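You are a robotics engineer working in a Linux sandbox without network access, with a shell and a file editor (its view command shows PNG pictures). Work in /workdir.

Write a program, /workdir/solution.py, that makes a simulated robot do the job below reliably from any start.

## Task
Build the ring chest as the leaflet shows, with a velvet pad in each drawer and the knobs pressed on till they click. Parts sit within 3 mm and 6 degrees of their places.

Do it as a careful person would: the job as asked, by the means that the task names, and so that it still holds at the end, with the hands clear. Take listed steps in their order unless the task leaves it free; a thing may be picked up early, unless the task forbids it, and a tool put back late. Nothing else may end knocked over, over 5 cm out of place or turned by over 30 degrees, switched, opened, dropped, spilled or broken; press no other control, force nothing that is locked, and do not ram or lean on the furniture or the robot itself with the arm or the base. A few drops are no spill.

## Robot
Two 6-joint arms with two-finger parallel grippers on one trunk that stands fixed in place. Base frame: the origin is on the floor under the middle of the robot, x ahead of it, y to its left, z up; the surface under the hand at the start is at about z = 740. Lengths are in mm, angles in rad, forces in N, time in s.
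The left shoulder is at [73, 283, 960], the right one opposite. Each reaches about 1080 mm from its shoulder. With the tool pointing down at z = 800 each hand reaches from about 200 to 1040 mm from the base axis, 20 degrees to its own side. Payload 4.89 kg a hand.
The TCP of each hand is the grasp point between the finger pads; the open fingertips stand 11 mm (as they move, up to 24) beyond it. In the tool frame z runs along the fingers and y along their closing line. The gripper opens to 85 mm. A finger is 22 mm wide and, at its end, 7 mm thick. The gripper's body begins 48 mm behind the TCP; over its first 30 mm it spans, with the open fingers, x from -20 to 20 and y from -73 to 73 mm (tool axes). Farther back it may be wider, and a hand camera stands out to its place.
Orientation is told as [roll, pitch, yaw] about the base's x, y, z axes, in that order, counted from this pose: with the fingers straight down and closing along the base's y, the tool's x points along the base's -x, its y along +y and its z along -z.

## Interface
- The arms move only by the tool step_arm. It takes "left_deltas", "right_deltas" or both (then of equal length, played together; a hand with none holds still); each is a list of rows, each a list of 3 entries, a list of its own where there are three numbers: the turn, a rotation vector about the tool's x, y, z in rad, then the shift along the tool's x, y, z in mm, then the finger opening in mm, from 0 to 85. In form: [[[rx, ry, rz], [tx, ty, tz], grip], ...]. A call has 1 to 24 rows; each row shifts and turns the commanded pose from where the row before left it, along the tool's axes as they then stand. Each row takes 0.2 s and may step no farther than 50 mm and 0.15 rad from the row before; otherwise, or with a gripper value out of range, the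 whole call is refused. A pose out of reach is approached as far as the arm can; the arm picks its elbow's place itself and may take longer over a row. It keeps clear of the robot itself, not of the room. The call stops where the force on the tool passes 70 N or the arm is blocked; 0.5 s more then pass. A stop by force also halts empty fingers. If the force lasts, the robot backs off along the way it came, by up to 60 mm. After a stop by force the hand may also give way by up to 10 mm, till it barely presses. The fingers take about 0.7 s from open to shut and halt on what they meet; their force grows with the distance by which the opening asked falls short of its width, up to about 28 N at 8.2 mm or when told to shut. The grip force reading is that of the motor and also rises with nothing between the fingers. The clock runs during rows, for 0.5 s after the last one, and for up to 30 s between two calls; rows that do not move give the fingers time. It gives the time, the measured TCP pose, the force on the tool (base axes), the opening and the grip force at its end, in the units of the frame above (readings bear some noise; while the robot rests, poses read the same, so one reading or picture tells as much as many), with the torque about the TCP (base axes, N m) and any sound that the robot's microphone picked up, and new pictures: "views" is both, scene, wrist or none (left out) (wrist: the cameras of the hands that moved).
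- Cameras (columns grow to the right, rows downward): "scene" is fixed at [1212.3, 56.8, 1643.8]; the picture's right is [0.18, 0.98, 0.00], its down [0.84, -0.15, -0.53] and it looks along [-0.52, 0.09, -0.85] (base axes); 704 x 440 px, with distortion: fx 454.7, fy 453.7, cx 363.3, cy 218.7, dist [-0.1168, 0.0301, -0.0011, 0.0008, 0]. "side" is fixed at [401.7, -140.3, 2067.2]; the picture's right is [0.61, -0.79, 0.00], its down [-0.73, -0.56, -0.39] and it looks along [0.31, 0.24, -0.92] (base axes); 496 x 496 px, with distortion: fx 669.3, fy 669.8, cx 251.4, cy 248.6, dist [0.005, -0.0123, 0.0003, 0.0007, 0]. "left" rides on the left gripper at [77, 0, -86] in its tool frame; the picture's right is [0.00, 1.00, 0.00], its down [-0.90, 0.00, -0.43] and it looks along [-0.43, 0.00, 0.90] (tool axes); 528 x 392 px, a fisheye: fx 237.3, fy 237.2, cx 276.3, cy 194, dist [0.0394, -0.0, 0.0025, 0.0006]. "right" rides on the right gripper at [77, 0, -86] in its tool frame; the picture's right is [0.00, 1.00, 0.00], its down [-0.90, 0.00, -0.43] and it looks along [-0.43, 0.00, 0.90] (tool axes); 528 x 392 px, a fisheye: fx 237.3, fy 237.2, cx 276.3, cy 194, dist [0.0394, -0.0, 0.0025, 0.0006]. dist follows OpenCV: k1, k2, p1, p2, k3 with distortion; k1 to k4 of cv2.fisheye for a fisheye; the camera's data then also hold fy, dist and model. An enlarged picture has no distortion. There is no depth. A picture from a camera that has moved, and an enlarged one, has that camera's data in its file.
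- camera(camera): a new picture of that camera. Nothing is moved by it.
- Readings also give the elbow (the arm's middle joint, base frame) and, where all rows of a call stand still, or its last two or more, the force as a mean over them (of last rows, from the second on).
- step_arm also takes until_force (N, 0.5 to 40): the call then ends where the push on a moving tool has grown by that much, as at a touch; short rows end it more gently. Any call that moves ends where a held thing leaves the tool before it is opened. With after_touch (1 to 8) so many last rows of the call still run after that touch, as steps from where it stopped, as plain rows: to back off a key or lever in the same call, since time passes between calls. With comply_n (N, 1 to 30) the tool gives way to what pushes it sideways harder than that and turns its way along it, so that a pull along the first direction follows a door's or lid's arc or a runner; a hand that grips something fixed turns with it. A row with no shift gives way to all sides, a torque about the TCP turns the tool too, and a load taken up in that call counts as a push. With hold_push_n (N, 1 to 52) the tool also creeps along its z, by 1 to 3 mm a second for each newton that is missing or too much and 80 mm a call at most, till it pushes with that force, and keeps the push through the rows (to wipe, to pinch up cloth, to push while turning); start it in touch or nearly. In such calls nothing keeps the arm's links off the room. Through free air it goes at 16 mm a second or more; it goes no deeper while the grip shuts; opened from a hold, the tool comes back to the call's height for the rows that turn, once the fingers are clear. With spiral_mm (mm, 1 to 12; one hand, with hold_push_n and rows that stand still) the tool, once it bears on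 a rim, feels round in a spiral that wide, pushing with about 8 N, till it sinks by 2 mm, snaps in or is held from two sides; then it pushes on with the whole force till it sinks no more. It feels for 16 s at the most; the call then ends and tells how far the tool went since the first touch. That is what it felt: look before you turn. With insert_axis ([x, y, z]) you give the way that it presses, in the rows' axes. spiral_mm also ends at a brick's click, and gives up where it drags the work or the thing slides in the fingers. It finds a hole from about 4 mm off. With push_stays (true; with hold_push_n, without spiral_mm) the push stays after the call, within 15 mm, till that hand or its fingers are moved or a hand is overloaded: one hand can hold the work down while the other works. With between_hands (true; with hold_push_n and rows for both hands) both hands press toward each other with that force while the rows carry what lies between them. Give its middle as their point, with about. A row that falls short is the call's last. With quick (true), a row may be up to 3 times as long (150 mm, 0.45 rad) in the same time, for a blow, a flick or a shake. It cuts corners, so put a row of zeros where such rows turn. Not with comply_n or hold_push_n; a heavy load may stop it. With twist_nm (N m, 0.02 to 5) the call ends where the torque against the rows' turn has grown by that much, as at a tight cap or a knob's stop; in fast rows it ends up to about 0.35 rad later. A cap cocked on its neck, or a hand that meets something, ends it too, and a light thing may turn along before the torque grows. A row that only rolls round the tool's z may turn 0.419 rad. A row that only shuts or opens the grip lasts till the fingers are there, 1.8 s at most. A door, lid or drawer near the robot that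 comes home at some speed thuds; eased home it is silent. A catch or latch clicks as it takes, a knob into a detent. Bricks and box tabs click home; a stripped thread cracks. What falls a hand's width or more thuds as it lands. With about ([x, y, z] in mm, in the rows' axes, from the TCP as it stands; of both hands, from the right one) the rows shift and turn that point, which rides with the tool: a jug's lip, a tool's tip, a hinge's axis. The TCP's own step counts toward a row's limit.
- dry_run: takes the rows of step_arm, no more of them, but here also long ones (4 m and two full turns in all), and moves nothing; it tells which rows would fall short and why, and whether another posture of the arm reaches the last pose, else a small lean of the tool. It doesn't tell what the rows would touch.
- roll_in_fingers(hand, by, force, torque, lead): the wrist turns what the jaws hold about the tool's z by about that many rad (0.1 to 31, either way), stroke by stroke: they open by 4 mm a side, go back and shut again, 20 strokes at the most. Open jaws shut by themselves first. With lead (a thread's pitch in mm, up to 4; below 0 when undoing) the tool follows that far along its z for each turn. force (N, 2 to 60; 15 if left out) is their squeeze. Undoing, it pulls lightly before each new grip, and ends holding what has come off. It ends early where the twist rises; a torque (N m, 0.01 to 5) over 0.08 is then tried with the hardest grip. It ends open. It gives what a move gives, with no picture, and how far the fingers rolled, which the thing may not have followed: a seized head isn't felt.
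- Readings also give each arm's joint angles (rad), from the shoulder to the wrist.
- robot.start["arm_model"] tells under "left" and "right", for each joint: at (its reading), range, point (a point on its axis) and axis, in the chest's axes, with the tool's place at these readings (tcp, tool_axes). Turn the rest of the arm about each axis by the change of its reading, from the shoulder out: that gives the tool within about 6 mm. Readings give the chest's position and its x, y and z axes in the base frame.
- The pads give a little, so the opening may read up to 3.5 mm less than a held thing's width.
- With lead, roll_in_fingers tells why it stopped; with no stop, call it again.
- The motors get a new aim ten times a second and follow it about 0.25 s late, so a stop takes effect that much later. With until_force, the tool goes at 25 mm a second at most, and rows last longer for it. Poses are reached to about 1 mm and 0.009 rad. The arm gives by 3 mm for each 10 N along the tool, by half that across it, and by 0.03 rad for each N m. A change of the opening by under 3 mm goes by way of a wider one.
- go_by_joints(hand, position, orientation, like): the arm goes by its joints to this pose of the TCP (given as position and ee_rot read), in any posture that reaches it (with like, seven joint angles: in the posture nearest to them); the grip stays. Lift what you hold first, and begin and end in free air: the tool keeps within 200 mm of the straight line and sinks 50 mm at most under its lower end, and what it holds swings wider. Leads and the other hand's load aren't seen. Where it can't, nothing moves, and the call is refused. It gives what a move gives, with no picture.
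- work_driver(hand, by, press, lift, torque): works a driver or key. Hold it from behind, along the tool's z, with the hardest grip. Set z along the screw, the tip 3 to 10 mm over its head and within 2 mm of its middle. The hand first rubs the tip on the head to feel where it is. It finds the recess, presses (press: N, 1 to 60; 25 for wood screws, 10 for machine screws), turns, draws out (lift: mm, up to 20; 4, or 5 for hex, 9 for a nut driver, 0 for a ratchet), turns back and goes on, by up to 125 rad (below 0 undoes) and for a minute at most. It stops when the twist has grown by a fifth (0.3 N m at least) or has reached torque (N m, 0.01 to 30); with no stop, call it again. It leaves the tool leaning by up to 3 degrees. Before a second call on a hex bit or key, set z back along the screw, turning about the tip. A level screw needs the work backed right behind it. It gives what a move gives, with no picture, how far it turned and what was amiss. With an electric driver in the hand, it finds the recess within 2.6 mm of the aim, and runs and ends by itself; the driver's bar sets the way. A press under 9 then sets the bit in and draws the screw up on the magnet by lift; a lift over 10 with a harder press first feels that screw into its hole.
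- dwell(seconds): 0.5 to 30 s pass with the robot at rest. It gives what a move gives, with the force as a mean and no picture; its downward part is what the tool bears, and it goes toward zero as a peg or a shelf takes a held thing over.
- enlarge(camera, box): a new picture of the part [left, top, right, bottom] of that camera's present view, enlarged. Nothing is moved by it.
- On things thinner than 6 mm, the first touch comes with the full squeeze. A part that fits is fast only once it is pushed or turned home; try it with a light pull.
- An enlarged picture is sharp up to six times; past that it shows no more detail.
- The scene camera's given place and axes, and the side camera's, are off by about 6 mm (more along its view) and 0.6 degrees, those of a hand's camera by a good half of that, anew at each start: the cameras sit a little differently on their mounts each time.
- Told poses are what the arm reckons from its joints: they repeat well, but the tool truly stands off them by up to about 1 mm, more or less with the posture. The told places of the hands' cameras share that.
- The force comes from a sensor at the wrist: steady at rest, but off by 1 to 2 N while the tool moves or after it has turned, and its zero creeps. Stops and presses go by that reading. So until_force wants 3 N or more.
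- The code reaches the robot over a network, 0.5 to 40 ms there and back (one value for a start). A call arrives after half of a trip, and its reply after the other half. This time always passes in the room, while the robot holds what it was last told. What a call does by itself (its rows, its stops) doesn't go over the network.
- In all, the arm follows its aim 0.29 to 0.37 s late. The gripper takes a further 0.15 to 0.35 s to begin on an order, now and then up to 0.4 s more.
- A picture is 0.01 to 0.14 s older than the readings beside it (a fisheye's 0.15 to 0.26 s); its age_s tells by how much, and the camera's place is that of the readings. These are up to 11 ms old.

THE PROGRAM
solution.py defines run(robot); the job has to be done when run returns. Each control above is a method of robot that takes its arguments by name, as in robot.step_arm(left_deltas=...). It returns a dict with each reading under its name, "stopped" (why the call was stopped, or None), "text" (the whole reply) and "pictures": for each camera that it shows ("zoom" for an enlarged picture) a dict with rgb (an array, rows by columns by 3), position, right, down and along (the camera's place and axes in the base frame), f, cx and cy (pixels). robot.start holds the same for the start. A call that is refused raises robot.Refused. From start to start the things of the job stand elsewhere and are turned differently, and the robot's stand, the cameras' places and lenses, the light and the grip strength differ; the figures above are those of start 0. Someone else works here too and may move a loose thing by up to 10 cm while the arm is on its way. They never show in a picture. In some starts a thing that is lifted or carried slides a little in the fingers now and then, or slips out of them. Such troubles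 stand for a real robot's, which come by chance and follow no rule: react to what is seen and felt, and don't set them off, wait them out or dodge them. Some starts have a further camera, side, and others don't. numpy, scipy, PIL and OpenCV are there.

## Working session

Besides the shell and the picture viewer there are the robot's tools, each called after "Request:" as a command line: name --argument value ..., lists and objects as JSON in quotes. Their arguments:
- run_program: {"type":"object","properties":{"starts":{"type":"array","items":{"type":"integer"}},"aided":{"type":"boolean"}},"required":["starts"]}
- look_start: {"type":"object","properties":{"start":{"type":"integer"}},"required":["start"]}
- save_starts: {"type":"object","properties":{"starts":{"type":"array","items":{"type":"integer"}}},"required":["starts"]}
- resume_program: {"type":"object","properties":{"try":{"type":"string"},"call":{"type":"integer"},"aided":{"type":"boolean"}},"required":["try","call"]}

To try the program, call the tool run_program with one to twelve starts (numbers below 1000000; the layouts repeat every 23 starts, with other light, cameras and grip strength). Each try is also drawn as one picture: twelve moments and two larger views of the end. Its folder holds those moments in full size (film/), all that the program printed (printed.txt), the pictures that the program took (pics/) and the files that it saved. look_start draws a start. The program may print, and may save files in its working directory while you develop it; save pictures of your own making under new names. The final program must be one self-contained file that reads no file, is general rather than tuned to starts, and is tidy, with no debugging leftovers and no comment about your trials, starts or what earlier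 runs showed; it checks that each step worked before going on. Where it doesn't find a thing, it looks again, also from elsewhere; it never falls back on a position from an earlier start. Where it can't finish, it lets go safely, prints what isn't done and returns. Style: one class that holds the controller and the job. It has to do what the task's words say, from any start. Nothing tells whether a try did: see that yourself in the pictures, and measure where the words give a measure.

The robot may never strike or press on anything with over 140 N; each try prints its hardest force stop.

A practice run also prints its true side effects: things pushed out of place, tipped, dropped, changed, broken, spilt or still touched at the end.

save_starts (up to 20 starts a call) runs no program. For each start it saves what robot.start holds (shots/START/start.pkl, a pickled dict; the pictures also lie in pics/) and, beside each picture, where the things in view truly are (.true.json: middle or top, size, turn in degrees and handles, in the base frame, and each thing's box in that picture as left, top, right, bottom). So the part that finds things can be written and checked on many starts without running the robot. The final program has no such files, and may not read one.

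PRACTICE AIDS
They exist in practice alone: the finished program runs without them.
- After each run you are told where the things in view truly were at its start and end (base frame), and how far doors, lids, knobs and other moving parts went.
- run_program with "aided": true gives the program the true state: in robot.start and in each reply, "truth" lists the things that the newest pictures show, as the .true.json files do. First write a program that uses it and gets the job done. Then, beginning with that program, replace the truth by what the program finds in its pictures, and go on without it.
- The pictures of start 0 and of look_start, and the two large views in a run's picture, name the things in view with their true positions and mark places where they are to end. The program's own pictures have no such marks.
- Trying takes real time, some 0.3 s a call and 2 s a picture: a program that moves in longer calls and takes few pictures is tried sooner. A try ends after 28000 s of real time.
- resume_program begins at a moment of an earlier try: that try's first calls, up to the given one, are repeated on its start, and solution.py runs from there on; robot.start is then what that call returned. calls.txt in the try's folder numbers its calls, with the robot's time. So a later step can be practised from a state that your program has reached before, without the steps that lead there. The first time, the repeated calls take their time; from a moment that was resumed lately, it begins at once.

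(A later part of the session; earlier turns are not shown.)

View /workdir/runs/031_start56/film.png

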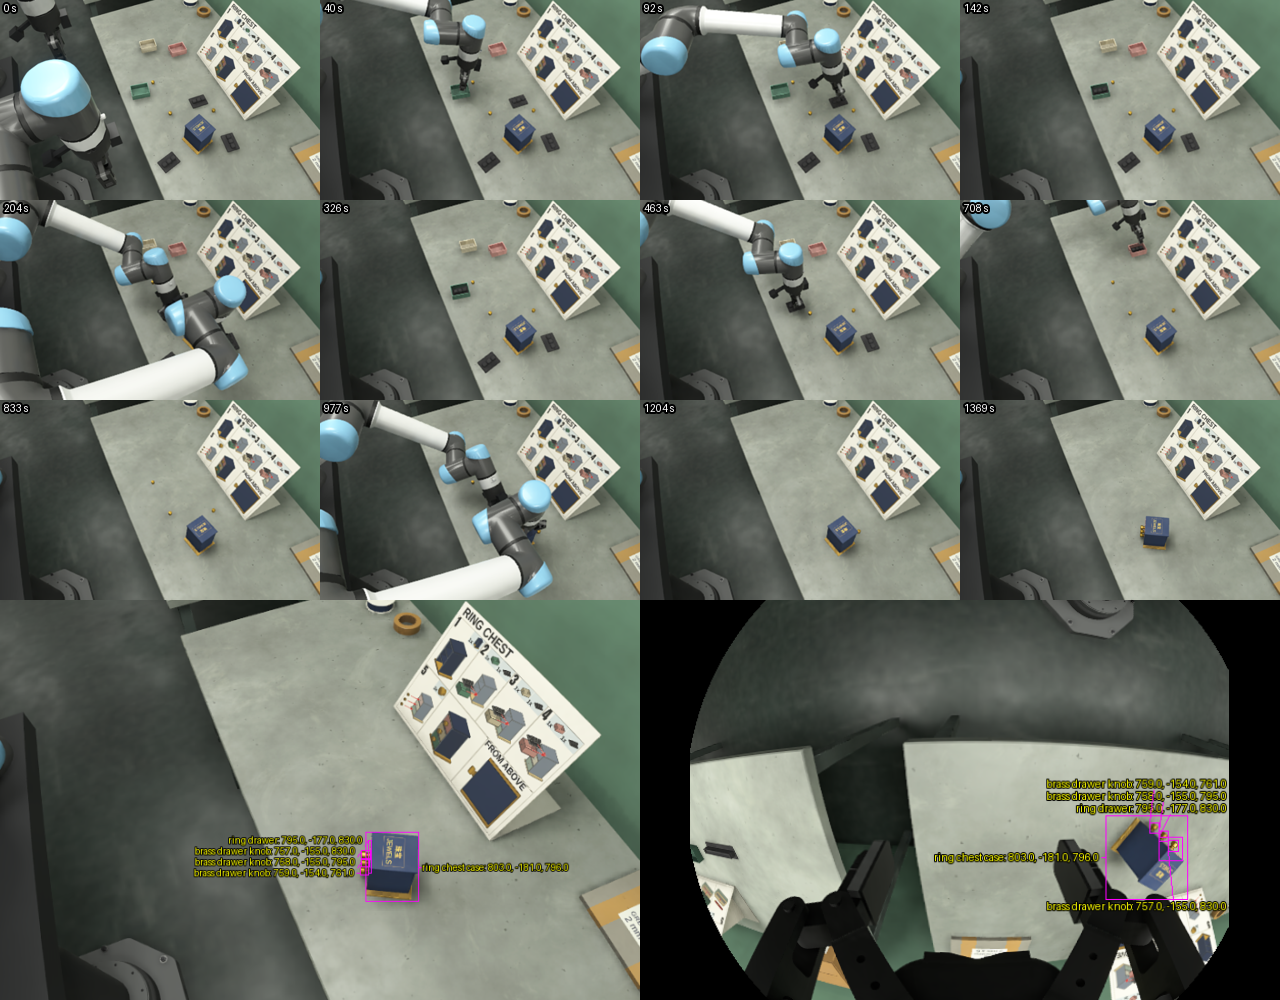

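```bash
cd /workdir; ls; ls runs | tail -20; wc -l src/main.py; cat dev/wrap.py; cat dev/mk.sh
```

```text
dev
dump.py
pics
runs
shots
solution.py
src
start0
v
025_start44
025_start45
025_start46
025_start47
025_start48
025_start49
025_start51
030_start48
031_start41
031_start44
031_start52
031_start53
031_start54
031_start55
031_start56
031_start57
031_start58
031_start59
031_start60
031_start61
1496 src/main.py


import pickle, time, traceback, copy
np.set_printoptions(precision=2, suppress=True, linewidth=200)
class Spy:
    def __init__(s, r): s.r=r; s.start=r.start; s.Refused=r.Refused; s.n=0; s.t=0
    def __getattr__(s, k):
        f=getattr(s.r,k)
        def g(**a):
            rep=f(**a); s.n+=1; s.t=rep.get('t',s.t)
            odd=[l for l in rep['text'].split('\n') if l and not l.startswith(('t:','left_','right_','chest','1.','picture','left joints','right joints')) and 'cx and cy' not in l]
            odd=[l for l in odd if 'changed by as much as was asked' not in l]
            if odd: print(f'   #{s.n} t={s.t}',k,'STOP' if rep['stopped'] else '',' | '.join(odd)[:400])
            return rep
        return g
class Dev(ChestBuilder):
    def __init__(s, r):
        s.scores={}; s.states={}; s.moves=[]; s.skip=False; s.views=[]; s.fits=[]; s.quiet=False; super().__init__(Spy(r))
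    def say(s,*a): print(f'#{s.robot.n} t={s.robot.t}',*a)
    def look(s,*a,**k):
        v=super().look(*a,**k); v['id']=len(s.views); s.views.append({**v,'smooth':None,'rgb':cv2.imencode('.png',v['rgb'])[1]}); return v
    def interpret(s,views):
        s.quiet=True; ok=super().interpret(views); s.quiet=False
        s.say('survey',[v['id'] for v in views][::len(views)-1],' '.join(f"{n.replace(' ','')}({c[0]:.0f},{c[1]:.0f},{c[3]:.0f})" for n,p in s.parts.items() for c in [coordinates(p)]),'min %.2f'%min(s.scores[n] for n in s.parts),s.filled-s.shelved or '')
        s.fits.append(dict(survey=[v['id'] for v in views],parts=dict(s.parts),mount=dict(s.mount),level=dict(s.level),filled=set(s.filled),shelved=set(s.shelved),knobbed=set(s.knobbed)))
        return ok
    def fit(s,kind,pose,view,*a,**k):
        m=dict(s.mount); out=super().fit(kind,pose,view,*a,**k); views=[view]
        if not s.quiet:
            d=inv(np.reshape(pose,(-1,4,4))[0])@out[0]; s.say(f'  fit{len(s.fits)}',kind,[v['id'] for v in views],'match %.2f'%out[1],'d',d[:3,3],np.degrees(turn_of(d)))
            s.fits.append(dict(kind=kind,pose=pose,views=[v['id'] for v in views],a=a,k=k,out=out,mount0=m,hold=s.hold,closed=set(s.closed),knobbed=set(s.knobbed),mount=dict(s.mount),level=dict(s.level)))
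        return out
    def standing_out(s,c,v):
        p=super().standing_out(c,v); s.say('  proud %.1f'%p,c); return p
    def solve_mount(s,h,n,v):
        m=s.mount[h]; super().solve_mount(h,n,v); d=inv(m)@s.mount[h]; s.say('  mount',s.mount[h][:3,3],d[:3,3],np.degrees(turn_of(d)),'level %.2f rms %.3f'%(s.level[h],s.rms))
    def take_step(s):
        s.states[s.robot.n]=copy.deepcopy({k:v for k,v in s.__dict__.items() if k not in ('robot','views','fits','states','edges','t0','moves')})
        s.say('=====',s.steps_left()[0][0],round(time.time()-s.t0)); super().take_step()
    def survey(s):
        if s.skip: s.skip=False
        else: super().survey()
    def move(s,h,c,*a,**k):
        st=s.aim[h]; rec=dict(n=s.robot.n,hand=h,start=st,corners=c,held=dict(s.held),parts=dict(s.parts),op0=s.opening[h]); s.moves.append(rec)
        r=super().move(h,c,*a,**k); rec.update(op=s.opening[h],end=s.pose(h),force=r[h+'_force'])
        if 'until_force' in k: s.say('   touch',h,'short',(inv(c[-1])@s.pose(h))[:3,3],'F',r[h+'_force'],bool(r['stopped']),r[OTHER[h]+'_force'] if s.hold else '')
        return r
    def pick(s,h,n,p,g):
        s.say('pick',h,n,coordinates(p@g)); r=super().pick(h,n,p,g); s.say('    lifted, width',s.reading[h+'_gripper_width'],r); return r
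    def put_down(s,h,p,*a,**k): s.say('put',h,coordinates(p)); return super().put_down(h,p,*a,**k)
    def settle(s,h,goal,back,*a,**k):
        n=s.robot.n; super().settle(h,goal,back,*a,**k); e=inv(goal)@s.pose(h)@s.held[h][1]; s.say('  settled',s.robot.n-n,e[:3,3],np.degrees(turn_of(e)))
def run(robot):
    if robot.start['t']>0:
        L=pickle.load(open('/workdir/runs/%s/log.pkl'%RESUME[0],'rb')); now=robot.start; robot.start=L['start']
        d=Dev(robot); d.__dict__.update(L['states'][RESUME[1]]); d.skip=True; d.robot.n=RESUME[1]
    else: d=Dev(robot)
    d.t0=time.time()
    try: d.run()
    except Exception: print(traceback.format_exc())
    pickle.dump(dict(views=d.views,fits=d.fits,states=d.states,moves=d.moves,start=robot.start),open('log.pkl','wb'))
    print(' '*3000)
    print('END',len(d.lined),len(d.closed),len(d.knobbed),round(time.time()-d.t0))
cat /workdir/src/main.py /workdir/dev/wrap.py $1 > /workdir/solution.py
```

```bash
cd /workdir; sed -n 1,520p src/main.py
```

```text
"""Builds the ring chest: a pad in each drawer, the drawers in the case, the knobs on.

Poses are 4 x 4 matrices in mm, angles in degrees. A part's origin is the middle of its
underside, and its x points from the front to the back. A hand's origin is its TCP, its y
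the closing line and its z the way back to the wrist. A block is a box, given as the map
from the cube -1..1 onto it.
"""
import contextlib
import itertools

import cv2
import numpy as np
from numpy.linalg import inv, norm
from scipy.ndimage import gaussian_filter1d
from scipy.optimize import least_squares
from scipy.sparse.csgraph import dijkstra
from scipy.spatial import ConvexHull, KDTree
from scipy.spatial.transform import Rotation


def frame(x=0.0, y=0.0, z=0.0, heading=0.0, tilt=0.0, roll=0.0):
    """A pose, or an array of poses. A positive tilt lifts the x axis."""
    values = np.stack(np.broadcast_arrays(x, y, z, roll, np.negative(tilt), heading), -1)
    flat = values.reshape(-1, 6).astype(float)
    poses = np.tile(np.eye(4), (len(flat), 1, 1))
    poses[:, :3, :3] = Rotation.from_euler("xyz", flat[:, 3:], degrees=True).as_matrix()
    poses[:, :3, 3] = flat[:, :3]
    return poses.reshape(values.shape[:-1] + (4, 4))


def coordinates(pose):
    """The arguments of frame that give this pose."""
    roll, pitch, heading = Rotation.from_matrix(pose[:3, :3]).as_euler("xyz", degrees=True)
    return np.array([*pose[:3, 3], heading, -pitch, roll])


def heading_of(pose):
    """The heading of a pose whose y is level, however it is tilted."""
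    return np.degrees(np.arctan2(-pose[0, 1], pose[1, 1]))


def twist(motion):
    """The pose made by a rotation vector in rad and a shift."""
    pose = np.eye(4)
    pose[:3, :3] = Rotation.from_rotvec(motion[:3]).as_matrix()
    pose[:3, 3] = motion[3:]
    return pose


def turn_of(pose):
    return Rotation.from_matrix(pose[:3, :3]).as_rotvec()


def apply(pose, points):
    return points @ np.swapaxes(pose[..., :3, :3], -1, -2) + pose[..., None, :3, 3]


def unit(vectors):
    return vectors / (norm(vectors, axis=-1, keepdims=True) + 1e-12)


def lattice(x0, x1, y0, y1, spacing):
    x, y = np.mgrid[x0:x1:spacing, y0:y1:spacing]
    return np.stack([x, y, 0.0 * x], -1)


def block(x0, x1, y0, y1, z0, z1):
    box = np.diag([abs(x1 - x0) / 2, abs(y1 - y0) / 2, abs(z1 - z0) / 2, 1.0])
    box[:3, 3] = (x0 + x1) / 2, (y0 + y1) / 2, (z0 + z1) / 2
    return box


def swell(blocks, margin):
    grown = np.array(blocks, float).reshape(-1, 4, 4)
    grown[:, :3, :3] *= 1 + margin / norm(grown[:, :3, :3], axis=1, keepdims=True)
    return grown


def gaps(first, second):
    """For each of the first blocks, a lower bound of its distance to the second, at most 20 mm."""
    first, second = np.reshape(first, (-1, 4, 4)), np.reshape(second, (-1, 4, 4))
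    apart = second[None, :, :3, 3] - first[:, None, :3, 3]
    spans = abs(first[:, None, :3, :3]).sum(3) + abs(second[None, :, :3, :3]).sum(3)
    i, j = np.nonzero((abs(apart) - spans).max(2) < 20)
    a, b = first[i, :3, :3], second[j, :3, :3]
    rows_a, rows_b = a.swapaxes(1, 2), b.swapaxes(1, 2)
    skew = np.cross(rows_a[:, :, None], rows_b[:, None]).reshape(-1, 9, 3)
    axes = unit(np.concatenate([rows_a, rows_b, skew], 1))
    free = abs(axes @ apart[i, j, :, None])[..., 0] - abs(axes @ a).sum(2) - abs(axes @ b).sum(2)
    least = np.full(len(first), 20.0)
    np.minimum.at(least, i, free.max(1))
    return least


def underside(blocks):
    """The height of each block's lowest corner."""
    return blocks[..., 2, 3] - abs(blocks[..., 2, :3]).sum(-1)


def hidden(eye, points, blocks):
    """Which points lie in or behind one of the blocks."""
    into = inv(blocks)
    start = apply(into, eye[None])
    ray = apply(into, points) - start + 1e-12
    low, high = (-1 - start) / ray, (1 - start) / ray
    enter, leave = np.minimum(low, high).max(2), np.maximum(low, high).min(2)
    return ((enter < leave) & (enter < 1) & (leave > 0)).any(0)


def slab(x0, x1, y0, y1, z0, z1, bevel):
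    """The corners of a box with bevelled edges."""
    box = block(x0, x1, y0, y1, z0, z1)
    return np.vstack([box[:3, 3] + CUBE * (box.diagonal()[:3] - bevel * (1 - axis))
                      for axis in np.eye(3)])


def lathe(*profile):
    """The corners of a solid of revolution, from pairs of radius and height."""
    angles = np.linspace(0, 2 * np.pi, 36, endpoint=False)
    return np.array([[r * np.cos(a), r * np.sin(a), z] for r, z in profile for a in angles])


CUBE = np.array(list(itertools.product((-1.0, 1.0), repeat=3)))
TOOL = np.diag([-1.0, 1.0, -1.0, 1.0])
SIDES = {"left": 1, "right": -1}
OTHER = {"left": "right", "right": "left"}

# The leaflet's drawers from the bottom up, and each one's place in the case.
SLOTS = {"green": frame(-4.1, 0, 6.0), "cream": frame(-4.1, 0, 40.4), "pink": frame(-4.1, 0, 74.8)}
PAD_SEAT = frame(z=3.0)
KNOB_SEAT = frame(-39.0, 0, 15.0, tilt=90)
LID_TOP = 111.2

WALL = ((0, 3), (2.5, 3), (2.5, 29), (1.5, 30), (0, 30))
SOLIDS = {
    "case": [slab(-43.5, 43.5, -43, 43, 0, 6, 1), slab(-43.5, 40.5, -37, 37, 106.2, LID_TOP, 1),
             slab(-43.5, 34.9, -32.7, -29.7, 6, 106.2, 0.5),
             slab(-43.5, 34.9, 29.7, 32.7, 6, 106.2, 0.5),
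             slab(34.9, 37.9, -32.7, 32.7, 6, 106.2, 0.5),
             slab(-43.5, 34.9, -29.7, 29.7, 37.4, 40.4, 0.5),
             slab(-43.5, 34.9, -29.7, 29.7, 71.8, 74.8, 0.5)],
    "drawer": [slab(-39, 39, -29, 29, 0, 3, 0.5)]
    + [np.array([(x, s * (29 - d), z) for x in (-39, 39) for d, z in WALL]) for s in (-1, 1)]
    + [np.array([(s * (39 - d), y, z) for y in (-26.5, 26.5) for d, z in WALL]) for s in (-1, 1)]
    + [apply(KNOB_SEAT, lathe((2, 0), (2, 5), (1, 6)))],
    "pad": [slab(-35.7, 35.7, -25.7, 25.7, 0, 7, 1.6)]
    + [slab(x - 9.75, x + 9.75, -9, 9, 5.3, 22, 3.4) for x in (-20, 0, 20)],
    "knob": [lathe((6, 0), (6, 1.55), (4.6, 2.55)), lathe((4.6, 2.55), (4.6, 5)),
             lathe((4.6, 5), (7.5, 7), (7.5, 14), (6, 15.55))],
}
BULK = {
    "case": np.array([block(-43.5, 43.5, -43, 43, 0, 6), block(-43.5, 40.5, -37, 37, 6, LID_TOP)]),
    "drawer": np.array([block(-39, 39, -29, 29, 0, 30), block(-45, -39, -2, 2, 13, 17)]),
    "pad": np.array([block(-35.7, 35.7, -25.7, 25.7, 0, 7), block(-30, 30, -9, 9, 7, 22)]),
    "knob": np.array([block(-7.5, 7.5, -7.5, 7.5, 0, 15.6)]),
}
WALLS = np.array([block(-39, -36.5, -29, 29, 0, 30), block(36.5, 39, -29, 29, 0, 30),
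                  block(-39, 39, -29, -26.5, 0, 30), block(-39, 39, 26.5, 29, 0, 30)])
FORECOURT = block(-140, 45, -48, 48, 0, 110)

# What the fingers close on, along a part's x and along its y.
WIDTHS = {"case": (84, 74), "drawer": (78, 58), "pad": (59.5, 18), "knob": (15, 15)}
# How much narrower they are told to close. Their full force would dent the case, and could
# squeeze a round knob out at speed.
SQUEEZE = {"case": 5, "drawer": 10, "pad": 10, "knob": 3.4}
# Hand poses in the part's frame.
DRAWER_GRIPS = [frame(-27.1, 0, 25.0, tilt=25), frame(-28.7, 0, 25.1, tilt=33)]
PAD_GRIPS = [frame(0, 0, 33), frame(-4.4, 0, 34.8, tilt=12), frame(-9.5, 0, 35.4, tilt=24),
             frame(4.4, 0, 34.8, tilt=-12)]
KNOB_GRIPS = [frame(11.3, 0, 26.4, tilt=-50)]
FRONT_VIEW = frame(-215, 0, 175, tilt=25) @ frame(77, 0, -86)
ORBIT = frame(heading=[-70, 0, 70, 0, 0, -55, 55], tilt=[10, 32, 10, -12, 0, 28, 28]) @ frame(z=90)
PUSH = frame(-60.2, 0, 30.3, tilt=30)
WORK = np.concatenate([frame([-95, -33]) @ DRAWER_GRIPS[0],
                       KNOB_SEAT @ frame([0, 24], 0, [0, 18]) @ KNOB_GRIPS[0]])
GRIPS = {
    "case": [frame(heading=h) @ frame(0, 0, 108.7, tilt=t) for t in (0, 15, 30, 42) for h in (0, 180)],
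    "drawer": DRAWER_GRIPS + [frame(heading=h) @ frame(-t / 5, 0, 25, tilt=t)
                              for t in (0, 25) for h in (0, 180)],
    "pad": PAD_GRIPS + [frame(-14, 0, 35, tilt=38)] + [frame(heading=90) @ grip for grip in (
        frame(0, 0, 28), frame(-6, 0, 30.5, tilt=20), frame(-11, 0, 30.7, tilt=38))],
    "knob": KNOB_GRIPS,
}
# A fallen knob's poses over the place of its head.
LYING = frame(z=7.5, tilt=90) @ frame(z=-10.5)
UPTURNED = frame(z=15.55, tilt=180)
# The ways to right it: how it rests and how it is to rest next, each with the fingertips' pose.
RIGHTING = [(LYING, frame(0, 0, 4.3, 0, 12), frame(), frame(-5.7, 0, 12.3, 0, -64)),
            (LYING, frame(0, 0, 4.3, 180, 12), LYING, frame(0, 0, 5.3, 180, 12)),
            (UPTURNED, frame(-7, 0, 11.5, 0, -60), LYING, frame(6.5, 0, 7.5, 180, 30))]
# Turns about a part's own z that leave it the same.
SYMMETRY = {"case": [0], "drawer": [0], "pad": [0, 180], "knob": range(0, 360, 15)}

# How far a fit may turn (rad) and shift (mm) a part, as standard deviations.
LOOSE = np.array([0.01, 0.01, 0.1, 10, 10, 10])
ON_TABLE = np.array([1e-6, 1e-6, 0.3, 10, 10, 0.3])
UNTURNED = np.array([1e-6, 1e-6, 1e-6, 10, 10, 0.3])
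UPRIGHT = np.array([0.002, 0.002, 0.3, 10, 10, 2.0])
NUDGED = np.array([1e-4, 1e-4, 0.006, 3, 2, 0.4])
IN_HAND = np.array([0.006, 0.3, 0.006, 5, 0.3, 5])
IN_DRAWER = np.array([0.01, 0.01, 0.01, 0.5, 0.5, 0.4])
IN_SLOT = np.array([0.001, 0.001, 0.01, 5, 0.7, 0.3])
ON_STUD = np.array([0.001, 0.001, 0.001, 0.5, 0.5, 0.5])
RESTRAINT = 0.004

# Sideways offsets in mm for one try after another at a slot or a stud.
MISSES = np.array([(0, 0), (0, 0), (0, 1), (0, -1), (1, 0), (-1, 0)])
NEARBY = frame([0, 8, -8, 0, 0], [0, 0, 0, 8, -8])
AWAY = frame(5000)
HOVER = 70.0
CARRY_HEIGHTS = (8, 20, 32, 46, 72, 100, 128)
MARGIN = 4.0
# The second hand's force on the lid in N, and the share of its height that the case gives per N.
LIGHT_HOLD, FIRM_HOLD = 9, 16
GIVE = 0.0013
PATIENCE = 12


def grip_from(rest, tips):
    """The grip on a knob that rests so, with the fingertips at this pose."""
    return inv(rest) @ tips @ frame(z=24)


def lowered(colour, force):
    """A drawer's place in the case, whose walls give a little under a force on the lid."""
    return frame(z=-GIVE * force * SLOTS[colour][2, 3]) @ SLOTS[colour]


class ChestBuilder:
    """The two arms, what their cameras have found, and the steps of the leaflet."""

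    def __init__(self, robot):
        self.robot = robot
        self.reading = dict(robot.start)
        self.aim = {hand: self.pose(hand) for hand in SIDES}
        self.opening = {hand: 85.0 for hand in SIDES}
        self.level = {hand: 740.0 for hand in SIDES}
        self.mount, self.base, self.gain, self.tint = {}, {}, {}, {}
        for hand in SIDES:
            picture = robot.start["pictures"][hand]
            camera = np.eye(4)
            axes = np.transpose([picture[key] for key in ("right", "down", "along")])
            camera[:3, :3] = Rotation.from_matrix(axes).as_matrix()
            camera[:3, 3] = picture["position"]
            self.mount[hand] = inv(self.pose(hand)) @ camera
            self.gain[hand] = 160 / np.percentile(picture["rgb"].mean(2), 75)
            self.base[hand] = np.add(robot.start["chest position"],
                                     robot.start["arm_model"][hand]["point"][0])
        self.edges = {}
        self.calibrated = set()
        self.parts = {}
        self.held = {}
        self.leaflet = np.zeros((0, 4, 4))
        self.table = None
        self.worker = None
        self.hold = 0
        self.filled, self.lined, self.shelved, self.closed, self.knobbed = (set() for _ in range(5))
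        self.origin = {}

    # ------------------------------------------------------------------ the job

    def run(self):
        for _ in range(len(self.steps_left()) + PATIENCE):
            if not self.steps_left():
                break
            try:
                self.survey()
                self.calibrate()
                self.take_step()
            except (RuntimeError, self.robot.Refused) as trouble:
                print("Trouble:", trouble)
            self.withdraw()
        for what, _, _ in self.steps_left():
            print("Not done:", what)

    def steps_left(self):
        """The leaflet's steps that are still to do, in its order."""
        steps = []
        for colour in SLOTS:
            if colour not in self.lined:
                steps.append((f"the pad in the {colour} drawer", self.line_drawer, colour))
            if colour not in self.closed:
                steps.append((f"the {colour} drawer in the case", self.shelve_drawer, colour))
        return steps + [(f"the knob on the {colour} drawer", self.mount_knob, colour)
                        for colour in SLOTS if colour not in self.knobbed]

    def take_step(self):
        if self.worker is None:
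            side = sum(self.parts[colour][1, 3] for colour in SLOTS if colour in self.parts)
            self.worker = "left" if side >= 0 else "right"
        _, action, colour = self.steps_left()[0]
        action(colour)

    def line_drawer(self, colour):
        """Lowers a pad into the drawer."""
        if colour in self.filled:
            self.check_lining(colour)
            return

        def seats(hand, grip):
            for seat in PAD_SEAT @ frame(heading=SYMMETRY["pad"]):
                poses = frame(z=[0, 35, HOVER]) @ self.part(colour) @ seat @ grip
                if self.is_clear(hand, poses, 23, skip=[colour]):
                    yield seat

        def suits(hand, grip):
            return bool(list(seats(hand, grip)))

        self.make_way(lambda: any(suits(hand, grip) for hand in SIDES for grip in PAD_GRIPS), [colour])
        hand = self.fetch(self.loose("pad", self.parts[colour]), PAD_GRIPS, suits)
        seat = next(seats(hand, inv(self.held[hand][1])), None)
        if seat is None:
            raise RuntimeError("the pad can't be brought to the drawer")
        for beyond in (45, 25, 0):
            stand = self.carrying(hand, self.parts[colour] @ seat @ frame(beyond, 0, 42))
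            if self.is_clear(hand, stand[None], 23, margin=8, travelling=True):
                break
        self.travel(hand, stand)
        view = self.look(hand, self.bulk(colour), self.load(hand))
        self.check_held(hand, view)
        seat = self.locate(colour, view) @ seat
        self.align(hand, seat @ frame(z=32), [0, 0, 4], 0.8)
        self.move(hand, [frame(z=-33) @ self.aim[hand]], pace=4, until_force=4)
        height = (inv(seat) @ self.pose(hand) @ self.held[hand][1])[2, 3]
        if height > 9:
            self.move(hand, [frame(z=42 - height) @ self.aim[hand]])
            raise RuntimeError(f"the pad stopped {height:.0f} mm above the drawer's floor")
        self.release(hand, 23)
        self.move(hand, [frame(z=HOVER) @ self.aim[hand]])
        self.filled.add(colour)
        self.check_lining(colour, hand)

    def check_lining(self, colour, hand=None):
        """Looks whether the pad lies flat on the drawer's floor."""
        if hand is None:
            self.make_way(lambda: any(self.takers(colour)))
            hand, pose, grip = next(self.takers(colour))
            self.park(OTHER[hand])
            self.travel(hand, pose @ grip @ frame(z=HOVER), 85)
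        view = self.look(hand, self.bulk(colour))
        drawer = self.locate(colour, view)
        if self.fit("pad", drawer @ PAD_SEAT, view, IN_DRAWER, 1.5, drawer @ WALLS)[1] < 0.3:
            raise RuntimeError(f"the pad doesn't lie flat in the {colour} drawer")
        self.lined.add(colour)

    def shelve_drawer(self, colour):
        """Slides the drawer into its slot and pushes it home."""
        self.arrange_case()
        if colour not in self.shelved:
            self.insert_drawer(colour)
            self.push_home(colour, 35)
        self.close_drawers()

    def insert_drawer(self, colour):
        """Carries the drawer more than half way into its slot, and lets it go."""
        self.look_at_front()
        hand = self.fetch([colour], DRAWER_GRIPS, lambda taker, grip: taker == self.worker)
        stand = self.carrying(hand, self.slot(colour) @ frame(-94, 0, -1.5))
        self.travel(hand, stand)
        self.hold_case(LIGHT_HOLD)
        for miss in MISSES:
            view = self.look(hand, self.load(hand), self.bulk("case"))
            self.check_held(hand, view)
            inward = self.locate("case", view, NUDGED)[:3, 0]
            slot = self.slot(colour) @ frame(z=0.55)
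            self.align(hand, slot @ frame(-82, *0.6 * miss), -5 * inward, 0.4)
            ahead = frame(*47 * inward) @ self.aim[hand]
            self.move(hand, [ahead], pace=2.2, until_force=5)
            if norm(self.pose(hand)[:3, 3] - ahead[:3, 3]) < 4:
                break
            self.move(hand, [frame(*-54 * inward) @ ahead, stand], pace=8, rest=3)
        else:
            raise RuntimeError(f"the {colour} drawer meets something on its way in")
        self.release(hand, 68)
        self.shelved.add(colour)
        self.move(hand, [frame(*-50 * inward) @ frame(z=6) @ self.aim[hand]])

    def push_home(self, colour, proud):
        """Pushes the drawer's front with the fingertips, one on each side of the stud."""
        before, home, after = self.slot(colour) @ frame([-proud - 24, 3, -30]) @ PUSH
        self.travel(self.worker, before, 26)
        self.hold_case(LIGHT_HOLD)
        self.move(self.worker, [home], pace=4, until_force=5)
        self.move(self.worker, [after])

    def close_drawers(self):
        """Looks whether the drawers are home with their knobs on, and pushes in any that isn't."""
        for _ in range(5):
            view = self.look_at_front()
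            for colour in reversed([colour for colour in SLOTS if colour in self.shelved]):
                self.closed.discard(colour)
                proud = self.standing_out(colour, view)
                if proud > 1.8:
                    self.push_home(colour, proud)
                    break
                self.closed.add(colour)
            else:
                return
        raise RuntimeError("a drawer doesn't go home")

    def standing_out(self, colour, view):
        """How far a drawer stands out of its slot. Also notes whether it has its knob."""
        home = self.slot(colour)
        insides = self.insides()
        drawer, match = self.fit(colour, home @ frame(-np.arange(0, 42, 4)), view, IN_SLOT, 2.5, insides)
        if match < 0.4:
            raise RuntimeError(f"the {colour} drawer isn't seen in its slot")
        if self.fit("knob", drawer @ KNOB_SEAT, view, ON_STUD, 1, insides)[1] < 0.55:
            self.knobbed.discard(colour)
        return -(inv(home) @ drawer)[0, 3]

    def mount_knob(self, colour):
        """Presses a knob on the drawer's stud while the other hand holds the case down."""
        self.arrange_case()
        self.close_drawers()
        knobs = self.loose("knob", self.parts["case"])
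        hand = self.fetch(knobs, KNOB_GRIPS, lambda taker, grip: taker == self.worker)
        for miss in MISSES:
            self.travel(hand, self.carrying(hand, self.slot(colour) @ KNOB_SEAT @ frame(24, 0, 18)))
            self.hold_case(FIRM_HOLD)
            view = self.look(hand, self.bulk("case"))
            inward = self.locate("case", view, NUDGED)[:3, 0]
            drawer, match = self.fit(colour, self.slot(colour), view, IN_SLOT / 4, 1, self.insides())
            if match < 0.4:
                raise RuntimeError(f"the stud of the {colour} drawer isn't seen")
            self.grip(hand, 5)
            self.check_held(hand)
            self.align(hand, self.spun(hand, drawer @ KNOB_SEAT @ frame(*miss, 9)), -4 * inward, 0.5)
            pressed = frame(*14 * inward) @ self.aim[hand]
            if "snap" in self.move(hand, [pressed], pace=2, until_force=9)["text"]:
                break
            self.move(hand, [frame(*-23 * inward) @ pressed], pace=6)
        else:
            raise RuntimeError(f"the knob doesn't click on the {colour} drawer")
        self.release(hand, 26)
        self.move(hand, [frame(*-25 * inward) @ self.aim[hand]], pace=10)
        self.knobbed.add(colour)
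        self.closed.discard(colour)
        self.close_drawers()

    def spun(self, hand, knob):
        """The knob's pose, spun about its axis so that the hand holding it is level."""
        poses = knob @ frame(heading=np.arange(-30, 30, 0.25))
        return poses[abs((poses @ inv(self.held[hand][1]))[:, 2, 1]).argmin()]

    # ------------------------------------------------------------------ the case

    def slot(self, colour):
        return self.part("case") @ lowered(colour, self.hold)

    def insides(self):
        return self.parts["case"] @ block(-41.5, 43, -39, 39, 1, LID_TOP - 3)[None]

    def hold_pose(self):
        """Where the second hand can bear on the lid, or None."""
        hand, case = OTHER[self.worker], self.parts["case"]
        lid = (case @ frame(z=LID_TOP))[:3, 3]
        work = self.body(self.worker, self.slot("pink") @ WORK, 15)
        for tilt, turn in itertools.product((0, 12, 24), (0, -40, -80, 40)):
            heading = self.bearing(hand, lid) + turn * SIDES[hand]
            pose = frame(*lid, heading) @ frame(z=11 * np.sin(np.radians(tilt)), tilt=tilt) @ frame(z=23.5)
            poses = frame(z=[-10, 25]) @ pose
            if (self.is_clear(hand, poses, 30, skip=["case"])
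                    and gaps(self.body(hand, poses, 30), work).min() >= 10):
                return pose
        return None

    def hold_case(self, force):
        """The second hand bears on the lid, so that the light case doesn't slide away."""
        if self.hold:
            return
        hand, pose = OTHER[self.worker], self.hold_pose()
        if pose is None:
            raise RuntimeError("the second hand can't reach the case")
        self.travel(hand, frame(z=12) @ pose, 30)
        self.hold = force
        if self.move(hand, [frame(z=-12) @ pose], pace=3, until_force=4)["stopped"]:
            down = -(pose @ TOOL)[2, :3]
            self.move(hand, [], rest=15, hold_push_n=force, push_stays=True, insert_axis=down.tolist())
        if abs(self.pose(hand)[2, 3] - pose[2, 3]) > 9:
            raise RuntimeError("the lid wasn't felt under the fingers")

    def leave_case(self):
        """Takes the second hand off the lid."""
        if self.hold:
            hand = OTHER[self.worker]
            above = frame(z=40) @ self.pose(hand)
            if self.move(hand, [above], pace=6)["stopped"]:
                self.move(hand, [above], pace=6)
            self.aim[hand] = self.pose(hand)
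            self.hold = 0

    def is_workable(self, margin=MARGIN):
        """Whether the hands could do the rest of the job with the case standing as it does."""
        case = self.part("case")
        if self.inland(apply(case @ FORECOURT, CUBE)).min() < margin:
            return False
        if gaps(case @ FORECOURT, self.others("case")).min() < margin:
            return False
        for slot in case @ np.array(list(SLOTS.values())):
            if not self.is_clear(self.worker, slot @ WORK, 58, margin, skip=["case"], stretch=800 - margin):
                return False
        return (self.is_clear(self.worker, case @ FRONT_VIEW[None], 85, skip=["case"])
                and self.hold_pose() is not None)

    def arrange_case(self):
        self.make_way(self.is_workable, ["case"])

    def case_sites(self):
        """Yields sites where both hands can work at the case, those that block fewest parts first."""
        def within_reach():
            return sum(any(self.takers(name, DRAWER_GRIPS if name in SLOTS else None))
                       for name in self.parts if name != "case")

        case, spots = self.parts["case"], self.spots(20)
        headings = SIDES[self.worker] * np.arange(-75, 16, 15)
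        sites = frame(spots[:, :1], spots[:, 1:], case[2, 3], headings).reshape(-1, 4, 4)
        cost = norm(sites[:, :2, 3] - case[:2, 3], axis=1) + np.tile(abs(abs(headings) - 30), len(spots))
        most, worse = self.supposing("case", AWAY, within_reach), []
        for site in sites[np.argsort(cost)]:
```

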